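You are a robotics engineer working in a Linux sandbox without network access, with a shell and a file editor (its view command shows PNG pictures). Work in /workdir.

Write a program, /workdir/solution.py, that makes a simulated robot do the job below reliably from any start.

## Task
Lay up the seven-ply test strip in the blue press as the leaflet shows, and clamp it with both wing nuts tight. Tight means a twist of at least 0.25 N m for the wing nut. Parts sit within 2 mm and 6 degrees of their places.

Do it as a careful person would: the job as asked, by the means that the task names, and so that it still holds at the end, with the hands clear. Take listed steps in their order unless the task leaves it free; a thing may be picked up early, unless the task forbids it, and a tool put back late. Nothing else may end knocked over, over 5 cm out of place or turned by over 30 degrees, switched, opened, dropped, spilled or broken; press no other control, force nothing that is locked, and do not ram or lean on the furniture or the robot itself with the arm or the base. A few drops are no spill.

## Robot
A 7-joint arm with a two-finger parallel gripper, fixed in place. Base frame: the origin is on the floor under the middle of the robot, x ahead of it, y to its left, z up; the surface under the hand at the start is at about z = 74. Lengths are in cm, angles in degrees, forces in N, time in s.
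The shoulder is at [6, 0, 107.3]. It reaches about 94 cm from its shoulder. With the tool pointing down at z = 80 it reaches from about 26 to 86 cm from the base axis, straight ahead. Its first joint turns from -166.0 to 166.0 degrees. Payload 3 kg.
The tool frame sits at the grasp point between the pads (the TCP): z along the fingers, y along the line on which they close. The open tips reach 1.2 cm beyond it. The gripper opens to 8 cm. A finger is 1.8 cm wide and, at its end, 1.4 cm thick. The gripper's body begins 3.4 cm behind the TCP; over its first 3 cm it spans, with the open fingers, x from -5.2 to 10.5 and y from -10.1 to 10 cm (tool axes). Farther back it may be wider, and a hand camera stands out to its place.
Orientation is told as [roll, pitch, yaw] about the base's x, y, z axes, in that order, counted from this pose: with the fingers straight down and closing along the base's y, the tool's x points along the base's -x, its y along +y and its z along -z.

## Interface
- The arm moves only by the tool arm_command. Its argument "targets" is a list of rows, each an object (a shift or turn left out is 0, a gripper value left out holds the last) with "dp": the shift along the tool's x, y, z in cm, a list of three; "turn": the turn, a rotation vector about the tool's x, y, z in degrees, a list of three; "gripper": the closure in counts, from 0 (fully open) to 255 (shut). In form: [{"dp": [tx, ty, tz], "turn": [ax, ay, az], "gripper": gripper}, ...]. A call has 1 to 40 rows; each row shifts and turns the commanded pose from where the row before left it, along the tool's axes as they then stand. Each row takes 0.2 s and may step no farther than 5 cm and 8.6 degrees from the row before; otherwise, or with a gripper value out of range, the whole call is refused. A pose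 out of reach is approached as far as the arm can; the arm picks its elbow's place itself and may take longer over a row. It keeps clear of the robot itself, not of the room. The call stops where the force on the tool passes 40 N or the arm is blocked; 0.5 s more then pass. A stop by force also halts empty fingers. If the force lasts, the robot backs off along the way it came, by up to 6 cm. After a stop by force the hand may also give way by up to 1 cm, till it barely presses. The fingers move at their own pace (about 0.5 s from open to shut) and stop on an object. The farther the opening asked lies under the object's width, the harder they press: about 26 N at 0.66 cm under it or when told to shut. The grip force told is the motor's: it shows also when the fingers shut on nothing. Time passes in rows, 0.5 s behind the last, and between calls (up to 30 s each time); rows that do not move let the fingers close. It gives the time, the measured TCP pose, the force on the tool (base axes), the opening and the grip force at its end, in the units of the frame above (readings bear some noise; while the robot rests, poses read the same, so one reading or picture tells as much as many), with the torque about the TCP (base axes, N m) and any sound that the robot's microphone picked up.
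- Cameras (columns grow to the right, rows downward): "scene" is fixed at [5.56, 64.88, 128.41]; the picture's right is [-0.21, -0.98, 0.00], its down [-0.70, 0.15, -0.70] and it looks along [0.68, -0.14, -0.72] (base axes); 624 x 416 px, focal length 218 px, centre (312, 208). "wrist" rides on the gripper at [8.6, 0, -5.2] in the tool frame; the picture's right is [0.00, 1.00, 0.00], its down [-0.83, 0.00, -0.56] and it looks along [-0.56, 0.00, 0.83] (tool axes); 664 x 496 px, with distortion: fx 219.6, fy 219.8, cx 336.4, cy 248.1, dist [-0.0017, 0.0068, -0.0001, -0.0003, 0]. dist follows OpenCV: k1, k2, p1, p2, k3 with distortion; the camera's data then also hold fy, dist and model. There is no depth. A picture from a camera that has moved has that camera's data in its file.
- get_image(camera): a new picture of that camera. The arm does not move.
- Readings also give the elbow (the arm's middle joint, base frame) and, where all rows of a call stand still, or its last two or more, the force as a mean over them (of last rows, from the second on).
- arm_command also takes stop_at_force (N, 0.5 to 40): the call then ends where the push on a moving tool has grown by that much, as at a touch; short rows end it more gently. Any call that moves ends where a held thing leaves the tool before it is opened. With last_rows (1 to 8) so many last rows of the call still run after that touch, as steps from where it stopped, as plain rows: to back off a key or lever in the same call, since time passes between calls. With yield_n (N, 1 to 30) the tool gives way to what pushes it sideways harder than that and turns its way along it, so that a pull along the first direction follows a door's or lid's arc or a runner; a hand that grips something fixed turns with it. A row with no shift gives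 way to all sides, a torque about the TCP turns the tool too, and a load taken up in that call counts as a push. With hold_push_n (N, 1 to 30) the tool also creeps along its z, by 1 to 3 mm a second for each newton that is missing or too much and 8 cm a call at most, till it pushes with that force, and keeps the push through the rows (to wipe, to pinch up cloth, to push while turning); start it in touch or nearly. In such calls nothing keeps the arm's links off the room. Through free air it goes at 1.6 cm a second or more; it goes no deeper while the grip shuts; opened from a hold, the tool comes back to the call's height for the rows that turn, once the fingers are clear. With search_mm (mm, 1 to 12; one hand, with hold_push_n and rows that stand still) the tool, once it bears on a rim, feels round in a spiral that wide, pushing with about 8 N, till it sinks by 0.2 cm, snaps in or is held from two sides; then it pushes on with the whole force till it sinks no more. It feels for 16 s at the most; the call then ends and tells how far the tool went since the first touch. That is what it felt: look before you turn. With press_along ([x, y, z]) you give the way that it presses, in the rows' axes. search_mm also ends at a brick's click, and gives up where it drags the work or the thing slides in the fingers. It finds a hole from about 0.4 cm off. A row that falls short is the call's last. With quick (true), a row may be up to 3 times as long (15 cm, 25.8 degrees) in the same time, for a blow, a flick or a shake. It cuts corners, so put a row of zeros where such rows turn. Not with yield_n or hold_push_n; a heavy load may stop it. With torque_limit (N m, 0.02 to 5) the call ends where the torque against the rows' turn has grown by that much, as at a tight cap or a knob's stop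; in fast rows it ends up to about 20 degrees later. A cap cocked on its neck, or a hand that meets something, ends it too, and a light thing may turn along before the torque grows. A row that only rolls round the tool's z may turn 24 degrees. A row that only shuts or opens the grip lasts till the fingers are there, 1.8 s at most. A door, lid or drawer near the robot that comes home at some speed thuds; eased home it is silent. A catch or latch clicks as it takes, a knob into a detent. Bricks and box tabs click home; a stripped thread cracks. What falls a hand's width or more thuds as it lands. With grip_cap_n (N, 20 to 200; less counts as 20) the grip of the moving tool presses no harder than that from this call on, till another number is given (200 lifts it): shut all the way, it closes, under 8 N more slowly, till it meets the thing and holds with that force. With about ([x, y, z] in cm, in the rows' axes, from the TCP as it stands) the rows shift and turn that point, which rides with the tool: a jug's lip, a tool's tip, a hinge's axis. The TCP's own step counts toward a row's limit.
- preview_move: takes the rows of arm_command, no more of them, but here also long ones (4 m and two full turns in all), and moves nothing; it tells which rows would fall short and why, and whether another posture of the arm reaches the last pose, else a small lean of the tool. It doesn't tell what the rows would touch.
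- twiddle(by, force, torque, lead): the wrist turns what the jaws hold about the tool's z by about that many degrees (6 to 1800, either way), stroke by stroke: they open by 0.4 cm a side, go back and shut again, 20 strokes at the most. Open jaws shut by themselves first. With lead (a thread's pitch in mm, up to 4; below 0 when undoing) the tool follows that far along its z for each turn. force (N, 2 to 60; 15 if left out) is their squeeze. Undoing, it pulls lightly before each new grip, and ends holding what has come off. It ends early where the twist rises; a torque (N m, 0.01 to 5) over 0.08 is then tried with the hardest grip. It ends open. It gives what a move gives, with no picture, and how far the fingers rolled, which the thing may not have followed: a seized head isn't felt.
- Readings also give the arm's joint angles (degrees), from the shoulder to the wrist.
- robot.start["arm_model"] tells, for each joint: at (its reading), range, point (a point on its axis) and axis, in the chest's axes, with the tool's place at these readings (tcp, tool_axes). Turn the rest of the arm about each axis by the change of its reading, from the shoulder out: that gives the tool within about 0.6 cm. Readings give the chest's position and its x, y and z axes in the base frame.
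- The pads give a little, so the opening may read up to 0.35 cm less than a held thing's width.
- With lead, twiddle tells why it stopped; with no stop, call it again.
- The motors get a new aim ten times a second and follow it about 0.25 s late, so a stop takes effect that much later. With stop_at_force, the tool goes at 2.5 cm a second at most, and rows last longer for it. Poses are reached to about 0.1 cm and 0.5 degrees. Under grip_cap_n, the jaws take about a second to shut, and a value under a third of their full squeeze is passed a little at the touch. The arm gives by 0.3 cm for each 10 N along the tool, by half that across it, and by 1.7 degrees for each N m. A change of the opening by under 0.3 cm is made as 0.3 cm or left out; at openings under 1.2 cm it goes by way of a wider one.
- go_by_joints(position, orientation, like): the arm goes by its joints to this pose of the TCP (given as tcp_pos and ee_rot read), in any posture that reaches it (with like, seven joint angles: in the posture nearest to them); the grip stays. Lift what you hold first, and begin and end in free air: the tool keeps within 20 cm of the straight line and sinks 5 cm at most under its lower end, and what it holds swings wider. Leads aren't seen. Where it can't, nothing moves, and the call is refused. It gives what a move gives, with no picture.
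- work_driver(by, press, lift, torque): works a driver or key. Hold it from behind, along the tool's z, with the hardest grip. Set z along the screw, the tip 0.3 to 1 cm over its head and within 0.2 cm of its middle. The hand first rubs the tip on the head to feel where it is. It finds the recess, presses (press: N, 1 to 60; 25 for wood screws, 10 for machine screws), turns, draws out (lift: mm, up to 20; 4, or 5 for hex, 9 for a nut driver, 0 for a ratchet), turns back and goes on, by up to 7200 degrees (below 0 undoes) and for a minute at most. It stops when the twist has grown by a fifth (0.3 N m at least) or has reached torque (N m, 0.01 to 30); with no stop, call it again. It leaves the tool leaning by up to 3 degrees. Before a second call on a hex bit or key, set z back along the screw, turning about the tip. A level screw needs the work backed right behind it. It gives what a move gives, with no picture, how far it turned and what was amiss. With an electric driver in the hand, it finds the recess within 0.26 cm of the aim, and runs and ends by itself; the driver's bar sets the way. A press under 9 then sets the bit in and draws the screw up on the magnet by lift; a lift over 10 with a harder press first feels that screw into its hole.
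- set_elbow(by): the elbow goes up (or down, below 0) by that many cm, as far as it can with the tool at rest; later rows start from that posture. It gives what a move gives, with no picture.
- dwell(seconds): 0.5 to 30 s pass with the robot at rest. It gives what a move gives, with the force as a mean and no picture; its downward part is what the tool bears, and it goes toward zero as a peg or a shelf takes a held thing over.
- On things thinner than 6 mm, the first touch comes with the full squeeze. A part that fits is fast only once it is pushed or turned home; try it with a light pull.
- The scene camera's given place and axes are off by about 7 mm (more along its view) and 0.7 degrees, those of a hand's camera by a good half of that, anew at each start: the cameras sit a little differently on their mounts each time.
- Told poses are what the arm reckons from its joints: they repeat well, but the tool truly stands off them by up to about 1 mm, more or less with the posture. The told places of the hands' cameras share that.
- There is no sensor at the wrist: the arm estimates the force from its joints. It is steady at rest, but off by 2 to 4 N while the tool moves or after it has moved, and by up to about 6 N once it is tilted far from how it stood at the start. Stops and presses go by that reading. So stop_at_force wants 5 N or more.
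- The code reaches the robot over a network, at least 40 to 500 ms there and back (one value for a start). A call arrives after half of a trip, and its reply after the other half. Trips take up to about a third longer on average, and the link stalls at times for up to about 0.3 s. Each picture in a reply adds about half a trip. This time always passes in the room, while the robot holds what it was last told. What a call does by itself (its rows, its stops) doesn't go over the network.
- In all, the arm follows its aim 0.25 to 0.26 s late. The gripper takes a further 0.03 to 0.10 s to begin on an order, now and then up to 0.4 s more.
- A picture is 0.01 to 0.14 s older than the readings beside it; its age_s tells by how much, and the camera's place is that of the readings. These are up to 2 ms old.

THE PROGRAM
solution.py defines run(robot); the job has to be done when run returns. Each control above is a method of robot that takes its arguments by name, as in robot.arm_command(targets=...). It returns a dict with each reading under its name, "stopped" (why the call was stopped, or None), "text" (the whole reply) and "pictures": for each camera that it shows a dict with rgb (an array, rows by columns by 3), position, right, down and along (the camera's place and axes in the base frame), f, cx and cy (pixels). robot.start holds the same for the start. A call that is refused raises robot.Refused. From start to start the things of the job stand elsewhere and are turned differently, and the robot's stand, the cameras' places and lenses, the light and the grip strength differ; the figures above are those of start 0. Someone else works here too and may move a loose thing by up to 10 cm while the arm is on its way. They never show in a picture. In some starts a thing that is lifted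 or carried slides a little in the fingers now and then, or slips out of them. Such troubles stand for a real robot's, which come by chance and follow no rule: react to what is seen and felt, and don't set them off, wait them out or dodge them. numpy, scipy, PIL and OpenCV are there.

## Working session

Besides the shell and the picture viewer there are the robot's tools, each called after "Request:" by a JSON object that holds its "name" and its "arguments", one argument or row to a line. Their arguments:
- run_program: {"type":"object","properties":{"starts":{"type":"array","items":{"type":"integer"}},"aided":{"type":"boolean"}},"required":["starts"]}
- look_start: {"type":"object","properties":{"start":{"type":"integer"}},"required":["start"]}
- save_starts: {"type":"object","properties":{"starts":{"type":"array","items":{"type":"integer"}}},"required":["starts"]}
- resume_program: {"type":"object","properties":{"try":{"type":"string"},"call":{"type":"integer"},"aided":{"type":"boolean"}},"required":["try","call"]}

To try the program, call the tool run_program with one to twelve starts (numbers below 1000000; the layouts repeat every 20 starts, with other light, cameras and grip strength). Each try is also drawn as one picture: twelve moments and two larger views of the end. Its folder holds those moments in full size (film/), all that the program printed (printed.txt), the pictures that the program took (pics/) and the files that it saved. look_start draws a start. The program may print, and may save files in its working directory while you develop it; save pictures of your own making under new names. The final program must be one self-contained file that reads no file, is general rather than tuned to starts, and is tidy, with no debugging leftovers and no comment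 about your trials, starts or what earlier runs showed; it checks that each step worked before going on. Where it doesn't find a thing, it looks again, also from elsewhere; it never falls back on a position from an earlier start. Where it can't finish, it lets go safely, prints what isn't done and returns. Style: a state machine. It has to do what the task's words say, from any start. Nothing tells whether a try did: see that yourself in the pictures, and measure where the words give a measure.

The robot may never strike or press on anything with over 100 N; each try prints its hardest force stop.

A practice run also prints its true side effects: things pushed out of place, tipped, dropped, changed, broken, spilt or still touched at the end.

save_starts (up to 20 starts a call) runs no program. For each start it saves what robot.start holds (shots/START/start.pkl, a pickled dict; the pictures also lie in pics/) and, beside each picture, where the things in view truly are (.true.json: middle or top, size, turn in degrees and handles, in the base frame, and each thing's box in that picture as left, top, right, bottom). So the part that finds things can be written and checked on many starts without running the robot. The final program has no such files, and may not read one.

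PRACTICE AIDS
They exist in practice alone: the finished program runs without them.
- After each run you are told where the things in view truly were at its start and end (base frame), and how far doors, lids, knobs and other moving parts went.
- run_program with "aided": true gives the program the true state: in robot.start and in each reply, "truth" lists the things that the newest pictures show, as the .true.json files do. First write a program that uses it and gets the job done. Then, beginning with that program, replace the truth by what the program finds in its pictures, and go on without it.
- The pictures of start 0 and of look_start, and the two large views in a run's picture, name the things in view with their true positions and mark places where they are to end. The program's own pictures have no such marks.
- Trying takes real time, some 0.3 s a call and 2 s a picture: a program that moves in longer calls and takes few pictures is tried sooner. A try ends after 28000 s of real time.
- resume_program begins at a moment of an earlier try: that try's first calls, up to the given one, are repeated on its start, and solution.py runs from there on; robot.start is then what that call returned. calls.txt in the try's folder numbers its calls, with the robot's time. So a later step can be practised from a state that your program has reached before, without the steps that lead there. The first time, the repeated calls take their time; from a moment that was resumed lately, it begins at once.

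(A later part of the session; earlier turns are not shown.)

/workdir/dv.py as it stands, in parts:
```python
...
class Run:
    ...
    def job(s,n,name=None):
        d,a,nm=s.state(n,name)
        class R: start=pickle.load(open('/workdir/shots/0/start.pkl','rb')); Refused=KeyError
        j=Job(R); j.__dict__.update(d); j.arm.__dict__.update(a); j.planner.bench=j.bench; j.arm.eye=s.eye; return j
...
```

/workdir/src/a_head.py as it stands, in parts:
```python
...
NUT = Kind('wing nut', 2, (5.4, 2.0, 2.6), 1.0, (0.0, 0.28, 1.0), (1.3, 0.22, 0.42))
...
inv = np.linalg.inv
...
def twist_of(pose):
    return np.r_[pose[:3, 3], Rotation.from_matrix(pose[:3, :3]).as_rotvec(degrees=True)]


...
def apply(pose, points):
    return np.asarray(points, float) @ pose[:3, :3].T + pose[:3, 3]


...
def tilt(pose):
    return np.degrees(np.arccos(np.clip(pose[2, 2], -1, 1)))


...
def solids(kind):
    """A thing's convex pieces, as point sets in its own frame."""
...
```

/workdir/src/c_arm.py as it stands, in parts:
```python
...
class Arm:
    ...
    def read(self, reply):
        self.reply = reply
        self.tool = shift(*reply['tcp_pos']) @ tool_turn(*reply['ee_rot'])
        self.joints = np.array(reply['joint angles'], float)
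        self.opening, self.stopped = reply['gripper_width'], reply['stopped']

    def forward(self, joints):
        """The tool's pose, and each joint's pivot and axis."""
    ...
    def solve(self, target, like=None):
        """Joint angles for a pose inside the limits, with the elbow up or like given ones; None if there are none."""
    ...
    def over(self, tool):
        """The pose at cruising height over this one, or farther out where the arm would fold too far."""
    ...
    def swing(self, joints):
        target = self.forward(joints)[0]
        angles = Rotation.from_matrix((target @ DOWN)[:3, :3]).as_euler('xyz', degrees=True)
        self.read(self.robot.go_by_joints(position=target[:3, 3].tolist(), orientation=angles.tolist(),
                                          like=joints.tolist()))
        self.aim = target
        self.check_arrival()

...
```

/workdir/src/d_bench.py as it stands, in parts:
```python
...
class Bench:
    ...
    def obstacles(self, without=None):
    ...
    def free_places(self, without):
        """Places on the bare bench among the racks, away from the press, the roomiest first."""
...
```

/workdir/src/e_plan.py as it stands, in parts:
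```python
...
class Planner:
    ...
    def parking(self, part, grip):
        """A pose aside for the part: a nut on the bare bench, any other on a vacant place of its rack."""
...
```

```bash
cd /workdir && cat src/a_head.py src/d_bench.py src/z_debug.py
```

```text
"""Lay up a seven-ply test strip in the press and clamp it with two wing nuts.

Lengths are in cm, angles in degrees, and poses are 4 x 4 matrices in the base frame.
"""
from collections import namedtuple
from contextlib import suppress
from copy import copy
from functools import lru_cache
from itertools import product

import cv2
import numpy as np
from scipy.spatial.transform import Rotation

# ---------------------------------------------------------------- the things of the job

TABLE = 74.0

# size: length, width, thickness.  top: usual height of the top face over the bench.
# tint and spread: log brightness, log red/green and log green/blue against the bench.
Kind = namedtuple('Kind', 'name count size top tint spread')
PRESS = Kind('press', 1, (37.0, 10.0, 1.8), 1.8, (-0.5, -0.27, -0.34), (1.2, 0.24, 0.24))
FACE = Kind('face veneer', 2, (21.0, 5.2, 0.3), 2.1, (-0.4, 0.58, 0.25), (0.9, 0.16, 0.16))
CORE = Kind('core veneer', 2, (21.0, 5.2, 0.3), 2.1, (0.15, 0.24, 0.48), (0.7, 0.11, 0.16))
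BAND = Kind('crossband', 9, (7.0, 5.2, 0.35), 2.15, (0.6, 0.08, 0.19), (0.55, 0.11, 0.14))
PLATE = Kind('pressure plate', 1, (21.0, 5.2, 1.0), 1.0, (0.55, 0.0, -0.03), (0.8, 0.09, 0.11))
BEAM = Kind('clamp beam', 1, (32.0, 4.0, 3.0), 3.0, (-0.4, 0.38, 0.33), (0.8, 0.11, 0.15))
BOARD = Kind('nut board', 1, (24.0, 6.0, 0.8), 0.8, (-0.55, 0.28, 0.26), (0.8, 0.14, 0.18))
WASHER = Kind('washer', 2, (2.8, 2.8, 0.4), 2.0, (0.2, 0.01, -0.01), (0.9, 0.11, 0.14))
NUT = Kind('wing nut', 2, (5.4, 2.0, 2.6), 1.0, (0.0, 0.28, 1.0), (1.3, 0.22, 0.42))
LEAFLET = Kind('leaflet', 1, (42.0, 29.0, 0.3), 0.0, (0.65, 0.04, 0.06), (0.45, 0.1, 0.13))
BLOCKS = (PRESS, FACE, CORE, BAND, PLATE, BEAM, BOARD)

STUD_X, STUD_TOP, GUIDE_TOP, PITCH = 13.8, 7.6, 3.05, 0.15
HUB_RADIUS, HUB_HEIGHT, WING_THICKNESS, NUT_SPAN = 0.98, 1.17, 0.4, 5.3
WING = ((0.9, 0.08), (2.6, 1.17), (2.67, 2.13), (2.36, 2.5), (1.8, 2.5), (0.72, 1.17))
LEAFLET_SLOPE, LEAFLET_FOOT = 60.0, 0.45

# ---------------------------------------------------------------- geometry

DOWN = np.diag([-1.0, 1.0, -1.0, 1.0])
inv = np.linalg.inv
norm = np.linalg.norm


def shift(x=0.0, y=0.0, z=0.0):
    pose = np.eye(4)
    pose[:3, 3] = x, y, z
    return pose


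def turn(x=0.0, y=0.0, z=0.0):
    """The rotation by a rotation vector."""
    pose = np.eye(4)
    pose[:3, :3] = cv2.Rodrigues(np.radians([x, y, z]))[0]
    return pose


def tool_turn(roll=0.0, pitch=0.0, yaw=0.0):
    """The tool's axes for an orientation as the robot tells it."""
    return turn(z=yaw) @ turn(y=pitch) @ turn(x=roll) @ DOWN


def twist_of(pose):
    return np.r_[pose[:3, 3], Rotation.from_matrix(pose[:3, :3]).as_rotvec(degrees=True)]


def pose_of(twist):
    return shift(*twist[:3]) @ turn(*twist[3:])


def apply(pose, points):
    return np.asarray(points, float) @ pose[:3, :3].T + pose[:3, 3]


def heading(vector):
    return np.degrees(np.arctan2(vector[1], vector[0]))


def tilt(pose):
    return np.degrees(np.arccos(np.clip(pose[2, 2], -1, 1)))


def apart(pose, other):
    """The level distance between two poses."""
    return norm(pose[:2, 3] - other[:2, 3])


def circle(count):
    angles = np.arange(count) * 2 * np.pi / count
    return np.c_[np.cos(angles), np.sin(angles), np.zeros(count)]


def lattice(xs, ys, zs):
    return np.array(list(product(xs, ys, zs)), float)


def level(pose, height):
    """The pose laid flat at a height."""
    return shift(*pose[:2, 3], height) @ turn(z=heading(pose[:3, 0]))


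def screwed(pose, stud, angle):
    """The pose carried down a stud's thread by an angle."""
    return stud @ shift(z=-PITCH * angle / 360) @ turn(z=-angle) @ inv(stud) @ pose


def differs(pose, other, distance, angle):
    twist = twist_of(inv(pose) @ other)
    return norm(twist[:3]) > distance or norm(twist[3:]) > angle


def solids(kind):
    """A thing's convex pieces, as point sets in its own frame."""
    if kind is NUT:
        ring = circle(16) * HUB_RADIUS
        wing = np.array([(x, y * WING_THICKNESS / 2, z) for x, z in WING for y in (-1, 1)])
        return np.vstack([ring, ring + (0, 0, HUB_HEIGHT)]), wing, wing * (-1, 1, 1)
    rim = outline(kind)[0][::2] * (1, 1, 0)
    return np.vstack([rim, rim - (0, 0, kind.size[2])]),


@lru_cache(None)
def outline(kind):
    """Points on the edges of the top face, their outward normals, and the side that each lies on."""
    length, width, _ = kind.size
    edges, bevel = [], 0.15 * (kind in (PRESS, BEAM))
    for side, normal in enumerate(circle(4)):
        if kind is WASHER:
            edges += [(way * length / 2, way, side) for way in circle(40)[10 * side:10 * side + 10]]
        else:
            out, half = (width / 2, length / 2) if side % 2 else (length / 2, width / 2)
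            edges += [(normal * out + np.cross((0, 0, along), normal) - (0, 0, bevel), normal, side)
                      for along in np.linspace(0.3 - half, half - 0.3, int(min(half * 6, 40)))]
    for x, radius in {BEAM: ((STUD_X, 0.575), (-STUD_X, 0.575)), WASHER: ((0, 0.53),)}.get(kind, ()):
        edges += [(way * radius + (x, 0, 0), -way, 4) for way in circle(16)]
    return tuple(np.array(column) for column in zip(*edges))


class Thing:
    """A nut's origin is the middle of its seat; that of all others the middle of the top face."""

    astray = examined = shifted = held = ends = False
    tint = None

    def __init__(self, kind, pose, score=0.0):
        self.kind, self.pose = kind, pose
        self.score = self.weakest = score

    @property
    def middle(self):
        return apply(self.pose, (0, 0, 1.2 if self.kind is NUT else 0))

    @property
    def confirmed(self):
        return self.score > 0.6 and self.weakest > 0.25


# ---------------------------------------------------------------- the bench as it is known

class Bench:
    """The press, the leaflet, the parts that wait or are laid, and the racks under them."""

    def __init__(self, shoulder):
        self.shoulder = shoulder
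        self.press = self.leaflet = None
        self.waiting, self.laid, self.homes, self.racks = [], [], [], []

    def furnish(self):
        """Note where each part was found, and the racks that the plies and the washers lie on."""
        self.homes = [Thing(thing.kind, thing.pose) for thing in self.waiting if thing.kind is not NUT]
        raised = [home for home in self.homes if home.pose[2, 3] > TABLE + 1.5]
        for kinds in ((FACE, CORE), (BAND,)):
            plies = [home for home in raised if home.kind in kinds]
            if plies:
                middle, (length, width), angle = cv2.minAreaRect(self.footprint(plies))
                self.racks.append(post(shift(*middle, TABLE + 0.8) @ turn(z=angle), length + 1.2, width + 1.2))
                self.racks += [post(level(ply.pose, TABLE + 1.7), ply.kind.size[0] + 1.6, 3.3) for ply in plies]
        washers = [home.middle for home in raised if home.kind is WASHER]
        for middle in washers:
            block = shift(*middle[:2], TABLE + 1.55) @ turn(z=heading(washers[0] - washers[-1]))
            self.racks.append(post(block, 1.6 if len(washers) > 1 else 4.8, 4.8))

    @staticmethod
    def footprint(things):
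        return np.vstack([apply(thing.pose, outline(thing.kind)[0]) for thing in things])[:, :2].astype(np.float32)

    def obstacles(self, without=None):
        boxes = list(self.racks)
        if self.press:
            press = self.press.pose
            boxes.append(post(press, *PRESS.size[:2]))
            for x, y in product((-1, 1), repeat=2):
                boxes += [post(press @ shift(x * along, y * 3.08), 1.4, 0.85, GUIDE_TOP) for along in (3.5, 9.8)]
                boxes.append(post(press @ shift(x * 16.9, y * 3.5), 1.3, 1.3, 0.4))
            for x in (-1, 1):
                boxes.append(post(press @ shift(x * 10.98), 0.8, 2.7, GUIDE_TOP))
                boxes.append(post(press @ shift(x * STUD_X), 1.1, 1.1, STUD_TOP))
        if self.leaflet:
            boxes.append((self.leaflet.pose @ shift(z=-8), np.array(LEAFLET.size) / 2 + (0.3, 0.5, 8)))
        for thing in self.waiting + self.laid:
            if thing is without:
                continue
            if thing.kind is NUT:
                boxes.append((thing.pose @ shift(z=1.3), np.array(NUT.size) / 2))
            else:
                boxes.append(post(thing.pose, *thing.kind.size[:2]))
        return Obstacles(boxes)

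    def from_studs(self, place):
        """The level distance of a place from the line between the studs."""
        x, y, _ = apply(inv(self.press.pose), place)
        return np.hypot(max(abs(x) - STUD_X, 0), y)

    def in_press(self, thing):
        points = apply(inv(self.press.pose) @ thing.pose, np.vstack(solids(thing.kind)))
        return bool(((abs(points[:, 0]) < 16.3) & (abs(points[:, 1]) < 4.2)).any())

    def free_places(self, without):
        """Places on the bare bench among the racks, away from the press, the roomiest first."""
        hull = cv2.convexHull(self.footprint([home for home in self.homes if home.kind is not WASHER] + [self.press]))
        places = apply(self.press.pose, lattice(np.arange(-40, 41, 2), np.arange(0, 33, 2), [-PRESS.top]))
        places = places[[cv2.pointPolygonTest(hull, tuple(place[:2]), True) > 2.0 and self.from_studs(place) > 10
                         for place in places]]
        rooms = self.obstacles(without).distances(places + (0, 0, 0.5), 9.0)
        radii = norm(places[:, :2] - self.shoulder[:2], axis=1)
        chosen = []
        for k in np.argsort(0.4 * np.maximum(abs(radii - 52) - 16, 0) - rooms):
            if rooms[k] > 3.5 and all(norm(places[k] - other) > 3.5 for other in chosen):
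                chosen.append(places[k])
        return chosen[:12]

    def on_leaflet(self, view, thing):
        """Whether the line of sight to the thing ends on the leaflet, which shows the parts too."""
        if not self.leaflet:
            return False
        face = inv(self.leaflet.pose)
        camera, place = apply(face, view.pose[:3, 3]), apply(face, thing.pose[:3, 3])
        crossing = camera + (place - camera) * camera[2] / (camera[2] - place[2] + 1e-9)
        return place[2] < 0.5 and (abs(crossing[:2]) < np.array(LEAFLET.size[:2]) / 2 + 0.5).all()

    def known(self, thing, fallen):
        """Whether a find is one of the things already noted."""
        near = 1.5 if fallen else thing.kind.size[1] * 0.8
        return any(other.kind is thing.kind and norm((other.middle - thing.middle) * (1, 1, 0.7)) < near
                   for other in self.waiting + self.laid)

    def glimpse(self, views, kinds, middle, fallen):
        """Rough finds of these kinds, best first; fallen things may lie at any height."""
        wanted = [(kind, top) for kind in kinds
                  for top in (min(kind.top, kind.size[2]) + np.arange(0, 8.1, 1.6) if fallen else [kind.top])]
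        blocks = [pair for pair in wanted if pair[0] in BLOCKS]
        rough = []
        for view in views:
            area = (view.tool[:2, 3], 38) if middle is None else (middle, 24)
            seen = spot_blocks(view, blocks, *area, 0.2 if fallen else 0.33) if blocks else []
            for kind, top in wanted:
                if kind not in BLOCKS:
                    seen += (spot_nuts if kind is NUT else spot_washers)(view, top, *area)
            rough += [thing for thing in seen if not self.on_leaflet(view, thing)
                      and 18 < apart(thing.pose, shift(*self.shoulder)) < 95]
        return sorted(rough, key=lambda thing: -thing.score)

    def spot(self, views, kinds, middle=None, fallen=False):
        """The things of these kinds that the pictures show and that are not yet known, best first."""
        rough, found = self.glimpse(views, kinds, middle, fallen), []
        for kind in kinds:
            distinct, gap = [], 1.5 if fallen else min(kind.size[0] * 0.7, 4.5)
            for thing in rough:
                if (thing.kind is kind and not self.known(thing, fallen)
                        and all(norm(thing.pose[:3, 3] - other.pose[:3, 3]) > gap for other in distinct)):
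                    distinct.append(thing)
            for guess in distinct[:8 if fallen else kind.count + 2]:
                place = guess.pose[:3, 3]
                if kind is NUT:
                    nearest = sorted(views, key=lambda view: norm(view.pose[:3, 3] - place))
                    thing = fit_nut([view for view in nearest if view.sees(place[None])[0]][:3], place)
                    thing.score -= max(0, abs(thing.middle[2] - TABLE - 1.4) - (9 if fallen else 1.5))
                elif fallen:
                    thing = fit_fallen(guess, views)
                    thing.score = (3 * thing.score + thing.weakest) / 4
                else:
                    thing = remeasure(guess, views, ON_BENCH * (1, 1, 10, 1, 1, 1))
                    thing.score = (thing.score + guess.score) / 2
                thing.astray = fallen
                log('spot', kind.name, '%.2f %.2f' % (guess.score, thing.score), twist_of(thing.pose))  #D
                if thing.score > (0.5 if kind in (PRESS, BOARD) else 0.62) and thing.middle[2] > TABLE - 0.2:
                    found.append(thing)
        return sorted(found, key=lambda thing: -thing.score)

    def note(self, found):
        """Add what is new among the finds to the things that wait."""
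        for thing in found:
            count = sum(other.kind is thing.kind for other in self.waiting + self.laid)
            if (count < thing.kind.count and not self.known(thing, thing.astray)
                    and (thing.astray or self.from_studs(thing.middle) > 4.5)):
                self.waiting.append(thing)

    def bears_washer(self, board):
        return any((abs(apply(inv(board.pose), thing.middle)[:2]) < (13, 1.5)).all()
                   for thing in self.waiting if thing.kind is WASHER)

    def missing(self):
        known = [thing.kind for thing in self.waiting + self.laid]
        return [kind for kind in (FACE, CORE, BAND, PLATE, BEAM, WASHER, NUT) if known.count(kind) < kind.count]



# ---- development harness
import pickle as _pk, base64 as _b64, zlib as _zl, traceback as _tb, time as _tm
np.set_printoptions(precision=2, suppress=True, linewidth=200)
_LOG = []
def _w(*a):
    with open('log.txt', 'a') as f: print(*a, file=f)
class _Spy:
    def __init__(s, r): s.r, s.n, s.start, s.Refused, s.t = r, 0, r.start, r.Refused, 0
    def __getattr__(s, k):
        f = getattr(s.r, k)
        def g(**kw):
            try: o = f(**kw)
            except s.Refused as e:
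                _w('   #%d %s REFUSED %s' % (s.n + 1, k, e)); raise
            s.n += 1
            if k == 'get_image': _w('   #%d pic' % s.n)
            elif 'tcp_pos' in o:
                s.t = o['time_s']
                _w('   #%d %s t=%.0f p=%s r=%s F=%s T=%s w=%.2f g=%.0f %s %s' % (s.n, k[:3], o['time_s'], o['tcp_pos'], o['ee_rot'], o['wrist_force'], o['wrist_torque'], o['gripper_width'], o['grasp_force'], ('STOP ' + str(o['stopped'])) if o['stopped'] else '',
                   ' | '.join(l for l in o['text'].split('\n') if l.split(':')[0] not in ('time_s', 'tcp_pos', 'ee_rot', 'wrist_force', 'wrist_torque', 'gripper_width', 'grasp_force', 'joint angles', 'elbow', 'chest position', 'chest axes'))))
            return o
        return g
def _save(self, state):
    d = {k: v for k, v in self.__dict__.items() if k not in ('robot', 'arm', 'views', 'planner')}
    a = {k: v for k, v in self.arm.__dict__.items() if k not in ('robot', 'reply')}
    import io
    class P(_pk.Pickler):
        def persistent_id(s, o):
            for k, v in (globals().items() if isinstance(o, (Kind, type)) else ()):
                if o is v and k[0] != '_': return k
    b = io.BytesIO(); P(b).dump((d, a, state.__name__))
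    _LOG.append((self.robot.n, state.__name__, len(self.bench.laid), b.getvalue()))
    _pk.dump(_LOG, open('states.pkl', 'wb'))
def _restore(job, blob):
    import io
    class U(_pk.Unpickler):
        def persistent_load(s, k): return globals()[k]
    d, a, name = U(io.BytesIO(blob)).load()
    job.__dict__.update(d); job.arm.__dict__.update(a); job.planner.bench = job.bench; return name
def _mark(self, state):
    _w('== %s [%d laid] after call %d t=%.0f cpu=%.0f' % (state.__name__, len(self.bench.laid), self.robot.n, self.robot.t, _tm.process_time()))
    _save(self, state)
Job.mark = _mark
def log(*a):
    _w(' ', *a)
    if a[0] == 'TROUBLE': _TR.append(str(a[1])[:60])
_TR = []
STOP = False
_look = Arm.look
def _look2(self):
    v = _look(self); _w('   view', self.robot.n, np.round(self.tool[:3].ravel(), 4).tolist(), self.opening); return v
Arm.look = _look2
_RESUME = None
_EXTRA = None
def run(robot):
    spy = _Spy(robot)
    try:
        if _RESUME:
            spy.n = _RESUME[0]; spy.start = dict(robot.start)
            for k, v in _RESUME[2].items(): spy.start.setdefault(k, v)
        job = Job(spy)
        if _RESUME:
            name = _restore(job, _zl.decompress(_b64.b64decode(_RESUME[1])))
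            if _EXTRA: _EXTRA(job)
            else: job.run(getattr(job, name))
        else: job.run()
        print('laid', len(job.bench.laid), 't', spy.t, _TR)
    except Exception as e:
        _w(_tb.format_exc()); print('EXC', repr(e), 'laid', len(job.bench.laid), 't', spy.t)
```

```bash
cd /workdir && cat dv.py lg.sh build.py ed.py; ls runs | tail -15; grep -n "TROUBLE" runs/022_start9/log.txt | cut -c1-200 | head -30
```

```text
import glob,json,pickle,sys,time,numpy as np,cv2
np.set_printoptions(precision=2,suppress=True,linewidth=170)
for _f in sorted(glob.glob('/workdir/src/[a-y]_*.py')): exec(compile(open(_f).read(),_f,'exec'))
log=print; STOP=STOP2=False
def shot(path):
    c=json.load(open(path+'.json')); c['rgb']=cv2.imread(path+'.png')[:,:,::-1].copy(); return c
def oldview(eye,path,op=8.0):
    c=shot(path); T=shift(*c['position']); T[:3,:3]=np.array([c['right'],c['down'],c['along']]).T
    M=shift(8.63,0,-5.13); a=np.radians(34.2); M[:3,:3]=np.array([[0,1,0],[-np.cos(a),0,-np.sin(a)],[-np.sin(a),0,np.cos(a)]]).T
    return View(eye,c,T@inv(M),op)
def grid(ims,cols,name='v/m.png'):
    h=max(i.shape[0] for i in ims);w=max(i.shape[1] for i in ims)
    ims=[np.pad(i,((0,h-i.shape[0]+2),(0,w-i.shape[1]+2),(0,0))) for i in ims]
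    while len(ims)%cols: ims.append(ims[0]*0)
    cv2.imwrite(name,np.vstack([np.hstack(ims[k:k+cols]) for k in range(0,len(ims),cols)]))
def draw(v,things,sc=1,crop=None,mask=True):
    im=v.rgb[:,:,::-1]*((0.6+0.4*v.clear[...,None]) if mask else 1); im=cv2.resize(np.clip(im,0,255).astype(np.uint8),None,fx=sc,fy=sc,interpolation=cv2.INTER_CUBIC)
    for t in things:
        if t.kind is NUT:
            for s in solids(NUT):
                cv2.polylines(im,[cv2.convexHull(np.round(((v.project(apply(t.pose,s))+.5)*sc-.5)*16).astype(np.int32))],True,(0,255,0),1,cv2.LINE_AA,4)
            continue
        P=outline(t.kind)[0] if t.kind is not LEAFLET else np.c_[np.linspace(-21,21,40),np.zeros((40,2))]
        for p in (v.project(apply(t.pose,P))+.5)*sc-.5:
            if abs(p).max()<5000: cv2.circle(im,(int(round(p[0])),int(round(p[1]))),0 if sc<2 else 1,(0,255,0),-1)
    if crop is not None: im=im[int(crop[1]*sc):int(crop[3]*sc),int(crop[0]*sc):int(crop[2]*sc)]
    return im
import re,io
class Run:
    def __init__(s,name):
        s.dir=glob.glob('/workdir/runs/'+name)[0]; L=open(s.dir+'/log.txt').read().split('\n')
        V=[l.split(None,2)[1:] for l in L if l.startswith('   view')]; F=sorted(glob.glob(s.dir+'/pics/*wrist.png'))
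        F=F[len(F)-len(V):]
        s.meta={int(v[0]):(f[:-4],np.vstack([np.reshape(json.loads(v[1].rsplit(' ',1)[0]),(3,4)),[0,0,0,1]]),float(v[1].rsplit(' ',1)[1])) for v,f in zip(V,F)}
        s.S=pickle.load(open(s.dir+'/states.pkl','rb')); s.eye=s.state(10**9)[1]['eye']
    def state(s,n,name=None):
        class U(pickle.Unpickler):
            def persistent_load(self,k): return globals()[k]
        return U(io.BytesIO([x for x in s.S if x[0]<=n and name in (None,x[1])][-1][3])).load()
    def job(s,n,name=None):
        d,a,nm=s.state(n,name)
        class R: start=pickle.load(open('/workdir/shots/0/start.pkl','rb')); Refused=KeyError
        j=Job(R); j.__dict__.update(d); j.arm.__dict__.update(a); j.planner.bench=j.bench; j.arm.eye=s.eye; return j
    def view(s,n):
        f,T,op=s.meta[n]; T[:3,:3]=Rotation.from_matrix(T[:3,:3]).as_matrix(); return View(s.eye,shot(f),T,op)
    def show(s,ns,things=(),cols=3,sc=1,crop=None):
        ims=[]
        for n in ns:
            im=draw(s.view(n),things,sc,crop,False).copy(); cv2.putText(im,str(n),(4,18),0,.6,(0,255,0),2); ims.append(im)
        grid(ims,cols)
def pan(v,F,w,h,res=.04,gain=1.5,tick=1):
    gx,gy=np.meshgrid(np.arange(-w/2,w/2,res),np.arange(-h/2,h/2,res)); im=v.sample(v.rgb,v.project(apply(F,np.dstack([gx,gy,gx*0]))),cv2.INTER_CUBIC)
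    im=np.clip(im*gain,0,255).astype(np.uint8)[:,:,::-1].copy()
    for x in range(-int(w/2),int(w/2)+1):
        for y in range(-int(h/2),int(h/2)+1):
            if x%tick==0 and y%tick==0: cv2.circle(im,(int(round((x+w/2)/res)),int(round((y+h/2)/res))),2 if x==0 or y==0 else 1,(0,255,0) if x%5==0 and y%5==0 else (0,0,255),-1)
    return im
#!/bin/bash
# lg.sh RUN PATTERN BEFORE AFTER [nth] : compact log round the nth match
f=runs/$1/log.txt; n=$(grep -n -E "$2" $f | sed -n "${5:-1}p" | cut -d: -f1)
grep -vn '^   view' $f | awk -F: -v a=$((n-$3)) -v b=$((n+$4)) '$1>=a && $1<=b' | cut -d: -f2- | sed -E 's/ T=\[[^]]*\]//; s/joints allow.*//; s/mean force.*//; s/STOP stopped in (row [0-9]+).*/STOP \1/; s/np.float64//g' | grep -v ' pic$' | cut -c1-${W:-175}
"""build.py dev [RUNDIR CALL [extra.py]] | final"""
import sys,glob,pickle,base64,zlib,re
core=''.join(open(f).read() for f in sorted(glob.glob('/workdir/src/[a-y]_*.py')))
if sys.argv[1]=='final':
    out=''.join(l for l in core.splitlines(True) if not l.rstrip().endswith('#D'))
else:
    out=core+open('/workdir/src/z_debug.py').read()
    if len(sys.argv)>3:
        r=glob.glob('/workdir/runs/'+sys.argv[2]+'*')[0]; n=int(sys.argv[3])
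        S=pickle.load(open(glob.glob(r+'/**/states.pkl',recursive=True)[0],'rb')); s=[x for x in S if x[0]==n][0]; print(r,s[:3])
        st=pickle.load(open('/workdir/shots/0/start.pkl','rb'))
        out+='_RESUME=(%d,%r,%r)\n'%(n,base64.b64encode(zlib.compress(s[3])),{k:st[k] for k in ('arm_model','chest position')})
        if len(sys.argv)>4: out+=open(sys.argv[4]).read()+'\n_EXTRA=extra\n'
open('/workdir/solution.py','w').write(out); compile(out,'s','exec')
A='/workdir/src/a_head.py'; B='/workdir/src/b_vision.py'; C='/workdir/src/c_arm.py'; D='/workdir/src/d_bench.py'; E='/workdir/src/e_plan.py'; J='/workdir/src/f_job.py'; Z='/workdir/src/z_debug.py'
def sub(f,a,b,n=1):
    s=open(f).read(); assert s.count(a)>=1,(f,a); open(f,'w').write(s.replace(a,b) if n==0 else s.replace(a,b,n))
def between(f,a,b,new):
    s=open(f).read(); i=s.index(a); j=s.index(b,i+1); open(f,'w').write(s[:i]+new+s[j:])
021_start7
021_start8
021_start9
022_start0
022_start1
022_start14
022_start16
022_start17
022_start18
022_start19
022_start3
022_start4
022_start5
022_start6
022_start9
436:  TROUBLE the move was stopped: stopped in row 5: the held thing left the tool; the commanded pose is now the measured one
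723:  TROUBLE the move was stopped: the held thing left the tool; the commanded pose is now the measured one
1183:  TROUBLE it found no way there; nothing moved
1191:  TROUBLE it found no way there; nothing moved
1199:  TROUBLE it found no way there; nothing moved
1207:  TROUBLE it found no way there; nothing moved
1215:  TROUBLE it found no way there; nothing moved
1223:  TROUBLE it found no way there; nothing moved
1231:  TROUBLE it found no way there; nothing moved
1239:  TROUBLE it found no way there; nothing moved
1247:  TROUBLE it found no way there; nothing moved
1255:  TROUBLE it found no way there; nothing moved
```

```bash
cd /workdir && sed -n 960,1190p runs/022_start9/log.txt | grep -v '^   view' | grep -v ' pic$' | sed -E 's/ T=\[[^]]*\]//; s/joints allow.*//; s/mean force.*//; s/STOP stopped in (row [0-9]+).*/STOP \1/; s/np.float64//g; s/ F=\[[^]]*\]//' | grep -v "go_ " | cut -c1-170
```

```text
   #487 arm t=920 p=[50.51, 13.48, 78.75] r=[0.0, 0.0, 108.0] w=6.91 g=0  
  locate [  51.07   11.86   74.98   18.51 -120.78 -113.48] 0.9005988925026815 
== grasp [17 laid] after call 488 t=920 cpu=166
   #489 arm t=923 p=[50.5, 13.46, 75.27] r=[0.0, 0.0, 108.1] w=6.91 g=0  
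   #490 arm t=925 p=[50.48, 13.46, 75.28] r=[0.0, 0.0, 108.2] w=5.29 g=22  
   #491 arm t=927 p=[50.43, 13.41, 87.64] r=[0.0, -0.1, 108.2] w=5.29 g=23  
== carry [17 laid] after call 491 t=927 cpu=166
  in hand [ 0.05  0.06 -0.    0.   -0.   -0.  ] 0.88 
  in hand [ 0.05  0.07 -0.03  0.   -0.   -0.  ] 0.89 
== park [17 laid] after call 494 t=930 cpu=167
   #495 arm t=932 p=[40.6, 24.67, 77.45] r=[-0.9, -3.5, 69.9] w=5.29 g=23  
   #496 arm t=934 p=[40.58, 24.64, 75.37] r=[-0.9, -3.4, 69.9] w=5.29 g=23 STOP row 5
   #497 arm t=935 p=[40.58, 24.64, 75.38] r=[-0.8, -3.4, 69.9] w=6.40 g=0  
   #498 arm t=937 p=[40.55, 24.69, 87.6] r=[-0.7, -3.5, 69.9] w=6.40 g=0  
== choose [17 laid] after call 498 t=937 cpu=167
== examine [17 laid] after call 498 t=937 cpu=167
   #499 arm t=938 p=[40.56, 24.7, 87.61] r=[-0.8, -3.5, 69.9] w=8.00 g=0  
  nut [ 39.84  23.03  74.99  22.03 117.33 115.38] tilt 91.07553285644701 [40.27 24.15 74.96] 0.9047187629656731
== choose [17 laid] after call 505 t=948 cpu=168
  grip wing nut 11.02 (array([40.44, 24.62, 75.28, -0.  ,  0.  , 69.35]), (6.844074267008734))
== approach [17 laid] after call 505 t=948 cpu=183
   #507 arm t=968 p=[40.42, 24.55, 87.64] r=[-0.1, 0.0, 69.3] w=6.91 g=0  
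  locate [ 39.82  23.06  74.95  21.83 117.41 115.36] 0.9197595493659999 
   #509 arm t=970 p=[40.42, 24.63, 78.76] r=[-0.2, 0.1, 69.2] w=6.91 g=0  
  locate [ 39.85  23.04  74.94  21.48 117.52 115.29] 0.9072367384595594 
== grasp [17 laid] after call 510 t=970 cpu=184
   #511 arm t=973 p=[40.39, 24.59, 75.28] r=[-0.2, 0.1, 69.7] w=6.91 g=0  
   #512 arm t=975 p=[40.38, 24.59, 75.28] r=[-0.2, 0.1, 69.7] w=5.29 g=23  
   #513 arm t=977 p=[40.35, 24.58, 87.62] r=[-0.1, 0.0, 69.7] w=5.29 g=23  
== carry [17 laid] after call 513 t=977 cpu=184
  in hand [ 0.04  0.09 -0.03  0.   -0.   -0.  ] 0.88 
  in hand [ 0.05  0.02 -0.01  0.   -0.   -0.  ] 0.88 
== park [17 laid] after call 516 t=979 cpu=184
   #517 arm t=981 p=[40.58, 24.65, 77.41] r=[-0.7, -0.9, 70.2] w=5.29 g=23  
   #518 arm t=983 p=[40.58, 24.62, 75.34] r=[-0.7, -0.9, 70.2] w=5.29 g=23  
   #519 arm t=984 p=[40.56, 24.61, 75.32] r=[-0.6, -0.8, 70.2] w=6.40 g=0  
   #520 arm t=986 p=[40.49, 24.62, 87.61] r=[-0.5, -0.9, 70.3] w=6.40 g=0  
== choose [17 laid] after call 520 t=986 cpu=184
== examine [17 laid] after call 520 t=986 cpu=184
   #521 arm t=987 p=[40.5, 24.61, 87.59] r=[-0.5, -0.9, 70.2] w=8.00 g=0  
  nut [ 39.89  23.03  75.    21.09 117.65 116.28] tilt 90.79384694217116 [40.29 24.17 74.98] 0.8975797503946671
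== choose [17 laid] after call 527 t=998 cpu=185
  grip wing nut 11.23 (array([40.46, 24.64, 75.42,  4.91, -6.97, 70.25]), (6.8445388492015455))
== approach [17 laid] after call 527 t=998 cpu=199
   #529 arm t=1016 p=[40.44, 24.58, 87.62] r=[0.2, -7.9, 70.3] w=6.91 g=0  
  locate [ 39.86  23.09  74.98  20.78 117.8  116.3 ] 0.9220539848037448 
   #531 arm t=1018 p=[40.45, 24.7, 78.95] r=[-0.4, -8.0, 70.6] w=6.91 g=0  
  locate [ 39.87  23.11  74.9   20.52 117.91 116.2 ] 0.9118302749007603 
== grasp [17 laid] after call 532 t=1018 cpu=199
   #533 arm t=1020 p=[40.38, 24.69, 75.42] r=[-0.3, -7.9, 70.5] w=6.89 g=0  
   #534 arm t=1022 p=[40.37, 24.69, 75.41] r=[-0.2, -7.9, 70.5] w=5.31 g=23  
   #535 arm t=1024 p=[40.35, 24.67, 87.54] r=[-0.2, -7.9, 70.5] w=5.31 g=23  
== carry [17 laid] after call 535 t=1024 cpu=199
  in hand [-0.01  0.04 -0.09 -0.   -0.    0.  ] 0.86 
  in hand [ 0.1   0.01  0.07  0.    0.   -0.  ] 0.86 
== park [17 laid] after call 538 t=1028 cpu=200
   #539 arm t=1030 p=[41.34, 23.86, 77.67] r=[-0.8, -8.9, 29.9] w=5.31 g=23  
   #540 arm t=1031 p=[41.35, 23.9, 75.51] r=[-0.8, -8.8, 29.9] w=5.31 g=23  
   #541 arm t=1032 p=[41.34, 23.9, 75.52] r=[-0.8, -8.8, 29.9] w=6.43 g=0  
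   #542 arm t=1035 p=[41.36, 23.89, 87.6] r=[-0.7, -8.8, 29.9] w=6.43 g=0  
== choose [17 laid] after call 542 t=1035 cpu=200
== examine [17 laid] after call 542 t=1035 cpu=200
   #543 arm t=1036 p=[41.36, 23.9, 87.59] r=[-0.7, -8.8, 29.9] w=8.00 g=0  
  nut [39.7  23.11 75.01 53.43 91.53 90.35] tilt 91.0313797405718 [40.74 23.71 74.99] 0.8986396956235742
== choose [17 laid] after call 549 t=1045 cpu=202
  grip wing nut 11.08 (array([41.18, 23.96, 75.31,  0.  ,  0.  , 29.94]), (6.843261650419392))
== approach [17 laid] after call 549 t=1045 cpu=215
   #551 arm t=1064 p=[41.14, 23.94, 87.54] r=[-0.2, 0.0, 30.1] w=6.91 g=0  
  locate [39.69 23.13 74.95 53.4  91.63 90.36] 0.9152747682285753 
   #553 arm t=1066 p=[41.13, 23.97, 78.78] r=[-0.3, 0.0, 30.0] w=6.91 g=0  
  locate [39.69 23.12 74.96 53.24 91.78 90.33] 0.9088469471970315 
== grasp [17 laid] after call 554 t=1066 cpu=215
   #555 arm t=1068 p=[41.15, 23.9, 75.29] r=[-0.2, 0.0, 30.1] w=6.91 g=0  
   #556 arm t=1070 p=[41.13, 23.91, 75.29] r=[-0.1, 0.0, 30.1] w=5.31 g=23  
   #557 arm t=1073 p=[41.19, 24.02, 87.57] r=[0.0, 0.0, 30.1] w=5.31 g=23  
== carry [17 laid] after call 557 t=1073 cpu=215
  in hand [ 0.02  0.08 -0.06  0.   -0.   -0.  ] 0.88 
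  in hand [ 0.03  0.01 -0.02  0.   -0.   -0.  ] 0.88 
== park [17 laid] after call 560 t=1075 cpu=215
   #561 arm t=1078 p=[40.54, 24.69, 77.36] r=[-0.6, -1.2, 70.1] w=5.31 g=23  
   #562 arm t=1080 p=[40.48, 24.63, 75.34] r=[-0.5, -1.2, 70.1] w=5.31 g=23 STOP row 5
   #563 arm t=1081 p=[40.48, 24.64, 75.34] r=[-0.5, -1.2, 70.1] w=6.43 g=0  
   #564 arm t=1083 p=[40.52, 24.63, 87.63] r=[-0.5, -1.3, 70.2] w=6.40 g=0  
== choose [17 laid] after call 564 t=1083 cpu=216
== examine [17 laid] after call 564 t=1083 cpu=216
   #565 arm t=1084 p=[40.49, 24.65, 87.61] r=[-0.5, -1.2, 70.2] w=8.00 g=0  
  nut [ 39.85  23.17  75.03  21.33 118.31 116.45] tilt 91.10585093765924 [40.24 24.31 75.01] 0.9016093396339384
== choose [17 laid] after call 571 t=1094 cpu=217
  grip wing nut 11.61 (array([  40.41,   24.78,   75.59,   22.84,   16.21, -107.45]), (6.847115651491049))
== approach [17 laid] after call 571 t=1094 cpu=229
   #573 arm t=1114 p=[40.44, 24.82, 87.57] r=[0.0, 23.8, -109.2] w=6.91 g=0  
  locate [ 39.83  23.2   75.01  21.23 118.4  116.57] 0.8965733550227231 
   #575 arm t=1116 p=[40.4, 24.82, 79.05] r=[0.2, 23.8, -109.1] w=6.91 g=0  
  locate [ 39.88  23.19  74.98  21.05 118.32 116.67] 0.8827290100954956 
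== grasp [17 laid] after call 576 t=1116 cpu=229
   #577 arm t=1118 p=[40.42, 24.8, 75.54] r=[0.1, 23.8, -109.1] w=6.91 g=0  
   #578 arm t=1120 p=[40.39, 24.78, 75.56] r=[0.3, 24.2, -109.0] w=5.33 g=23  
   #579 arm t=1122 p=[40.37, 24.84, 87.55] r=[0.3, 24.1, -108.9] w=5.33 g=23  
== carry [17 laid] after call 579 t=1122 cpu=229
  in hand [-0.01 -0.   -0.04  0.    0.   -0.  ] 0.91 
  in hand [ 0.01  0.13  0.02 -0.    0.    0.  ] 0.9 
== park [17 laid] after call 582 t=1126 cpu=230
   #583 arm t=1128 p=[38.91, 21.69, 77.59] r=[0.2, 24.2, 50.8] w=5.31 g=23  
   #584 arm t=1130 p=[38.92, 21.71, 75.55] r=[0.2, 24.3, 50.8] w=5.33 g=24  
   #585 arm t=1131 p=[38.92, 21.7, 75.54] r=[0.2, 24.3, 50.8] w=6.43 g=0  
   #586 arm t=1133 p=[38.91, 21.75, 87.63] r=[0.3, 24.1, 50.9] w=6.43 g=0  
== choose [17 laid] after call 586 t=1133 cpu=230
== examine [17 laid] after call 586 t=1133 cpu=230
   #587 arm t=1134 p=[38.9, 21.75, 87.59] r=[0.3, 24.2, 50.9] w=8.00 g=0  
  nut [ 39.95  23.1   75.03  87.02 -30.52 -30.83] tilt 90.7283748473965 [39.19 22.17 75.01] 0.8953110103878794
== choose [17 laid] after call 593 t=1145 cpu=232
  grip wing nut 7.59 (array([ 38.88,  21.78,  75.63,  14.2 , -29.85,  49.52]), (6.843060586122413))
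== approach [17 laid] after call 593 t=1145 cpu=240
   #595 arm t=1160 p=[38.87, 21.77, 87.55] r=[-0.2, -32.1, 51.0] w=6.91 g=0  
  locate [ 39.97  23.18  75.06  86.83 -30.49 -30.7 ] 0.9021642537119755 
   #597 arm t=1162 p=[38.95, 21.91, 79.15] r=[-0.3, -31.8, 51.1] w=6.91 g=0  
  locate [ 40.02  23.24  74.95  86.56 -30.55 -30.58] 0.8723532386480419 
== grasp [17 laid] after call 598 t=1162 cpu=240
   #599 arm t=1165 p=[38.95, 22.04, 75.59] r=[-0.3, -31.7, 51.1] w=6.91 g=0 STOP row 4
   #600 arm t=1166 p=[38.96, 22.04, 75.57] r=[-0.3, -31.7, 51.1] w=5.33 g=23  
   #601 arm t=1168 p=[38.94, 21.98, 87.61] r=[-0.2, -31.7, 51.1] w=5.33 g=23  
== carry [17 laid] after call 601 t=1168 cpu=240
  in hand [ 0.02  0.07 -0.05  0.    0.    0.  ] 0.75 
   #603 go_by_joints REFUSED it found no way there; nothing moved
  TROUBLE it found no way there; nothing moved
== recover [17 laid] after call 602 t=1168 cpu=241
   #603 dwe t=1171 p=[38.94, 21.96, 87.61] r=[-0.2, -31.7, 51.0] w=5.33 g=23  
== carry [17 laid] after call 603 t=1171 cpu=241
  in hand [ 0.04  0.04 -0.01 -0.    0.    0.  ] 0.66 
   #605 go_by_joints REFUSED it found no way there; nothing moved
```

```bash
cd /workdir && ./lg.sh 022_start17 'REFUSED' 26 1; echo; ./lg.sh 022_start18 'REFUSED' 26 1
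```

```text
   #442 go_ t=768 p=[33.98, -20.68, 86.48] r=[9.7, 1.6, 43.6] F=[0.4, -1.0, -1.0] w=8.01 g=0  
  nut [ 28.37 -17.97  74.99  35.02 107.21 106.73] tilt 90.38652091518621 [ 29.07 -16.99  74.98] 0.9084308897434568
== choose [17 laid] after call 443 t=768 cpu=96
  grip wing nut 8.21 (array([ 29.36, -16.59,  75.58, -22.67,  44.28,  50.92]), (6.842729978634298))
== approach [17 laid] after call 443 t=768 cpu=107
   #444 go_ t=783 p=[29.34, -16.58, 87.61] r=[0.0, 47.9, 54.4] F=[1.8, 2.7, -1.6] w=8.01 g=0  
   #445 arm t=784 p=[29.36, -16.61, 87.62] r=[0.2, 47.9, 54.4] F=[2.5, 2.2, -1.4] w=6.90 g=0  
  locate [ 28.38 -17.9   74.97  35.08 107.43 106.61] 0.9145945686511743 
   #447 arm t=785 p=[29.37, -16.5, 79.07] r=[0.1, 48.3, 54.2] F=[1.0, -0.6, -1.4] w=6.90 g=0  
  locate [ 28.4  -17.91  74.98  35.15 107.6  106.42] 0.8955647518088999 
== grasp [17 laid] after call 448 t=785 cpu=107
   #449 arm t=788 p=[29.43, -16.52, 75.59] r=[0.2, 48.2, 54.3] F=[0.4, 1.3, -2.1] w=6.90 g=0  
   #450 arm t=790 p=[29.39, -16.56, 75.51] r=[0.2, 48.5, 54.3] F=[1.3, 1.0, -0.5] w=5.32 g=40  
   #451 arm t=792 p=[29.35, -16.48, 87.6] r=[0.3, 48.5, 54.3] F=[1.1, -0.5, -2.0] w=5.32 g=40  
== carry [17 laid] after call 451 t=792 cpu=107
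  in hand [ 0.02 -0.01  0.01 -0.   -0.    0.  ] 0.89 
   #453 go_by_joints REFUSED it found no way there; nothing moved
  TROUBLE it found no way there; nothing moved

   #448 go_ t=741 p=[39.74, 14.36, 86.53] r=[-9.8, 1.6, -57.1] F=[0.9, 0.2, -0.6] w=8.00 g=0  
  nut [33.54 13.11 74.84 88.87 25.18 25.59] tilt 91.34072874143017 [34.18 12.09 74.82] 0.8826101905639931
== choose [17 laid] after call 449 t=741 cpu=89
  grip wing nut 7.93 (array([ 34.45,  11.67,  75.57,  33.99, -18.73, 118.52]), (6.844195204145746))
== approach [17 laid] after call 449 t=741 cpu=99
   #450 go_ t=759 p=[34.46, 11.71, 87.65] r=[-0.2, -32.0, 122.5] F=[2.3, 0.3, -1.0] w=8.00 g=0  
   #451 arm t=760 p=[34.46, 11.7, 87.65] r=[-0.2, -32.0, 122.5] F=[2.3, 0.2, -0.9] w=6.90 g=0  
  locate [33.56 13.17 74.87 88.7  25.13 25.41] 0.8831553545999351 
   #453 arm t=762 p=[34.54, 11.72, 79.08] r=[0.4, -32.0, 121.8] F=[0.0, 0.7, 1.2] w=6.90 g=0  
  locate [33.55 13.2  74.83 88.08 24.96 25.29] 0.7493477540019765 
== grasp [17 laid] after call 454 t=762 cpu=100
   #455 arm t=764 p=[34.43, 11.77, 75.57] r=[0.2, -31.5, 122.0] F=[-1.8, -0.6, -0.2] w=6.90 g=0  
   #456 arm t=766 p=[34.45, 11.78, 75.55] r=[0.4, -31.3, 121.9] F=[-1.0, 0.5, 0.9] w=5.30 g=44  
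   #457 arm t=767 p=[34.39, 11.82, 87.63] r=[0.4, -31.2, 121.8] F=[0.6, 0.8, 0.0] w=5.30 g=44  
== carry [17 laid] after call 457 t=767 cpu=100
  in hand [-0.02 -0.07 -0.08  0.    0.   -0.  ] 0.6 
   #459 go_by_joints REFUSED it found no way there; nothing moved
  TROUBLE it found no way there; nothing moved
```

```bash
cd /workdir && cat > t5.py <<'EOF'
from dv import *
for name,n in (('022_start17',451),('022_start18',457),('022_start9',601)):
    r=Run(name); j=r.job(n,'carry'); arm=j.arm; p=j.planner
    goal=p.parking(j.part,j.grip); tgt=arm.over(goal@j.grip.hold); q=arm.solve(tgt)
    load = apply(j.held, np.vstack(solids(NUT)))
    way=p.way(q,j.bench.obstacles(j.part),load)
    print(name,'now',arm.joints,arm.tool[:3,3],arm.tool[:3,2])
    print(' goal',goal[:3,3],tilt(goal),tgt[:3,3],tgt[:3,2])
    for w in way: 
        T,piv,ax=arm.forward(w); print('  way',w,T[:3,3],'wrist',piv[5],'elbow',piv[3])
    print(' free',np.round(j.bench.free_places(j.part))[:,:2].tolist())
print(arm.limits, arm.pivots, arm.wrist)
EOF
python t5.py 2>&1 | cut -c1-220
```

```text
022_start17 now [-13.2  -6.2   0.2 163.6 -52.7  60.  -24.4] [ 29.35 -16.48  87.6 ] [-0.44 -0.61 -0.66]
 goal [ 34.44 -18.01  74.14] 7.999999988105607 [ 34.17 -18.17  87.6 ] [ 0.49  0.28 -0.83]
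  way [ -39.4   -11.18    0.    166.95   73.39   33.31 -135.55] [ 34.17 -18.17  87.6 ] wrist [ 25.52 -16.04 108.25] elbow [  7.53  -1.25 139.88]
 free [[34.0, -18.0], [34.0, -14.0], [34.0, -10.0], [30.0, -18.0], [34.0, -6.0], [34.0, 4.0], [34.0, -2.0], [30.0, -14.0], [30.0, -10.0], [38.0, -18.0], [38.0, -22.0], [34.0, -22.0]]
022_start18 now [  11.4   -9.8   -0.1  163.5   41.3   46.9 -144.8] [34.39 11.82 87.63] [-0.28  0.44 -0.86]
 goal [39.55 13.03 74.14] 7.999999990692043 [39.24 13.42 87.6 ] [ 0.49 -0.6  -0.63]
  way [ 40.44  -0.64   0.   158.25 -71.98  55.09 -27.76] [39.24 13.42 87.6 ] wrist [ 28.95  19.56 106.63] elbow [ 12.01   5.12 138.99]
 free [[40.0, 13.0], [40.0, 9.0], [40.0, -7.0], [40.0, 5.0], [40.0, -3.0], [40.0, 1.0], [40.0, 17.0], [36.0, 11.0], [42.0, 21.0], [36.0, -9.0], [36.0, 7.0], [36.0, -5.0]]
022_start9 now [  39.3   -0.3    1.6  153.1  128.7    6.5 -137.5] [38.94 21.98 87.61] [ 0.33  0.41 -0.85]
 goal [39.87 23.07 74.14] 7.999999990631209 [40.01 22.7  87.6 ] [-0.27  0.72 -0.63]
  way [ 17.52   6.11   0.   148.76  68.46  56.12  30.77] [40.01 22.7  87.6 ] wrist [ 39.7   10.63 106.57] elbow [ 17.03   3.48 137.83]
 free [[40.0, 23.0], [37.0, 20.0], [36.0, 24.0], [31.0, 29.0], [27.0, 30.0], [44.0, 16.0], [41.0, 19.0], [30.0, 33.0], [47.0, 13.0], [27.0, 36.0], [24.0, 33.0], [38.0, 27.0]]
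[[-164.  164.]
 [ -99.   99.]
 [-164.  164.]
 [   6.  174.]
 [-164.  164.]
 [ -33.  179.]
 [-209.  119.]] [[  6.     0.   107.29]
 [  6.     0.   107.29]
 [ -2.33  -0.94 137.76]
 [  5.23  -3.6  139.74]
 [ 41.21 -13.73 127.71]
 [ 41.21 -13.73 127.71]
 [ 49.75 -15.85 117.01]] [  8.53   2.19 -20.69]
```

```bash
cd /workdir && cat > x1.py <<'EOF'
def extra(job):
    arm, p = job.arm, job.planner
    arm.read(job.robot.dwell(seconds=0.5))
    goal = p.parking(job.part, job.grip); tgt = arm.over(goal @ job.grip.hold); q = arm.solve(tgt); q0 = arm.joints.copy()
    tw = twist_of(inv(arm.tool) @ tgt)
    r = job.robot.preview_move(targets=[{'dp': tw[:3].tolist(), 'turn': tw[3:].tolist()}])
    print('preview', r['text'][:600])
    for share in (1, 0.9, 0.75, 0.5, 0.25):
        try:
            arm.swing(q0 + share * (q - q0)); print(share, 'ok', arm.joints, 'asked', q0 + share * (q - q0), arm.reply['text'][-200:]); break
        except job.robot.Refused as e: print(share, 'refused', e)
    for share in (1, 0.9, 0.75, 0.5):
        try:
            arm.swing(q0 + share * (q - q0)); print(share, 'ok', arm.joints, 'asked', q0 + share * (q - q0)); break
        except job.robot.Refused as e: print(share, 'refused', e)
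    for share in (1, 0.9):
        try:
            arm.swing(q0 + share * (q - q0)); print(share, 'ok', arm.joints, 'asked', q0 + share * (q - q0)); break
        except job.robot.Refused as e: print(share, 'refused', e)
EOF
python build.py dev 022_start17 451 x1.py
```

```text
/workdir/runs/022_start17 (451, 'carry', 17)
```

Request:
{"name": "resume_program", "arguments": {
  "try": "022_start17",
  "call": 451
}}

```text
start 17: the program ran to its end; ended at 799 s after 7 calls; force stops 0; side effects: press nut is still touched; picture: runs/023_start17/film.png
truly, at the start (base frame, cm): face veneer middle [29.1, -38.3, 75.9], turned -92.0 degrees; crossband middle [28.3, 36.4, 76.0], turned -85.0 degrees; crossband middle [29.5, 27.3, 76.0], turned -83.0 degrees; crossband middle [30.7, 18.2, 76.0], turned -84.0 degrees; core veneer middle [37.3, -38.3, 75.9], turned -90.0 degrees; crossband middle [36.6, 37.5, 76.0], turned -80.0 degrees; crossband middle [37.8, 28.4, 76.0], turned -82.0 degrees; crossband middle [38.9, 19.2, 76.0], turned -82.0 degrees; core veneer middle [53.7, -38.7, 75.9], turned -91.0 degrees; crossband middle [44.8, 38.6, 76.0], turned -85.0 degrees; crossband middle [46.0, 29.4, 76.0], turned -84.0 degrees; crossband middle [47.2, 20.3, 76.0], turned -81.0 degrees; face veneer middle [45.5, -38.3, 75.9], turned -91.0 degrees; pressure plate middle [29.6, -0.4, 74.5], turned 78.0 degrees; clamp beam middle [38.4, -6.6, 75.5], turned -89.0 degrees; thick washer middle [65.6, 39.3, 75.8], turned -94.0 degrees
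truly, at the end (base frame, cm): face veneer middle [48.5, -6.0, 75.9], turned -90.0 degrees; crossband middle [48.5, 1.1, 76.9], turned -90.0 degrees; crossband middle [48.5, -5.9, 76.3], turned -90.0 degrees; crossband middle [48.5, 1.1, 76.3], turned -90.0 degrees; core veneer middle [48.4, -6.0, 76.6], turned -90.0 degrees; crossband middle [48.5, 1.1, 77.5], turned -90.0 degrees; crossband middle [48.5, -5.9, 76.9], turned -90.0 degrees; crossband middle [48.5, -13.1, 76.3], turned 90.0 degrees; core veneer middle [48.5, -6.1, 77.2], turned -90.0 degrees; crossband middle [48.5, -13.1, 77.5], turned 90.0 degrees; crossband middle [48.5, -5.9, 77.5], turned -90.0 degrees; crossband middle [48.5, -13.1, 76.9], turned 90.0 degrees; face veneer middle [48.5, -5.9, 77.9], turned -90.0 degrees; pressure plate middle [48.5, -5.9, 78.5], turned 90.0 degrees; clamp beam middle [48.5, -6.1, 80.5], turned -90.0 degrees; thick washer middle [48.5, -19.7, 82.2], turned -155.0 degrees
preview every row is in reach
1 refused it found no way there; nothing moved
0.9 refused it found no way there; nothing moved
0.75 ok [ -32.2   -9.9   -0.6  166.1   41.9   39.8 -107.7] asked [ -32.85   -9.94    0.05  166.11   41.84   39.96 -107.74] force: 39.7
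joint angles: [-32.2, -9.9, -0.6, 166.1, 41.9, 39.8, -107.7]
elbow: [8.2, -1.5, 139.9]
chest position: [0.02, -0.02, 107.28]
chest axes: [[1.0, 0.0, 0.0], [0.0, 1.0, 0.0], [0.0, 0.0, 1.0]]
1 ok [ -37.6  -11.    -1.8  166.9   72.9   33.2 -135.1] asked [ -39.4   -11.18    0.    166.95   73.39   33.31 -135.55]
1 ok [ -37.5  -11.2   -1.9  167.    73.4   33.  -135.8] asked [ -39.4   -11.18    0.    166.95   73.39   33.31 -135.55]
laid 17 t 799.4 []
```

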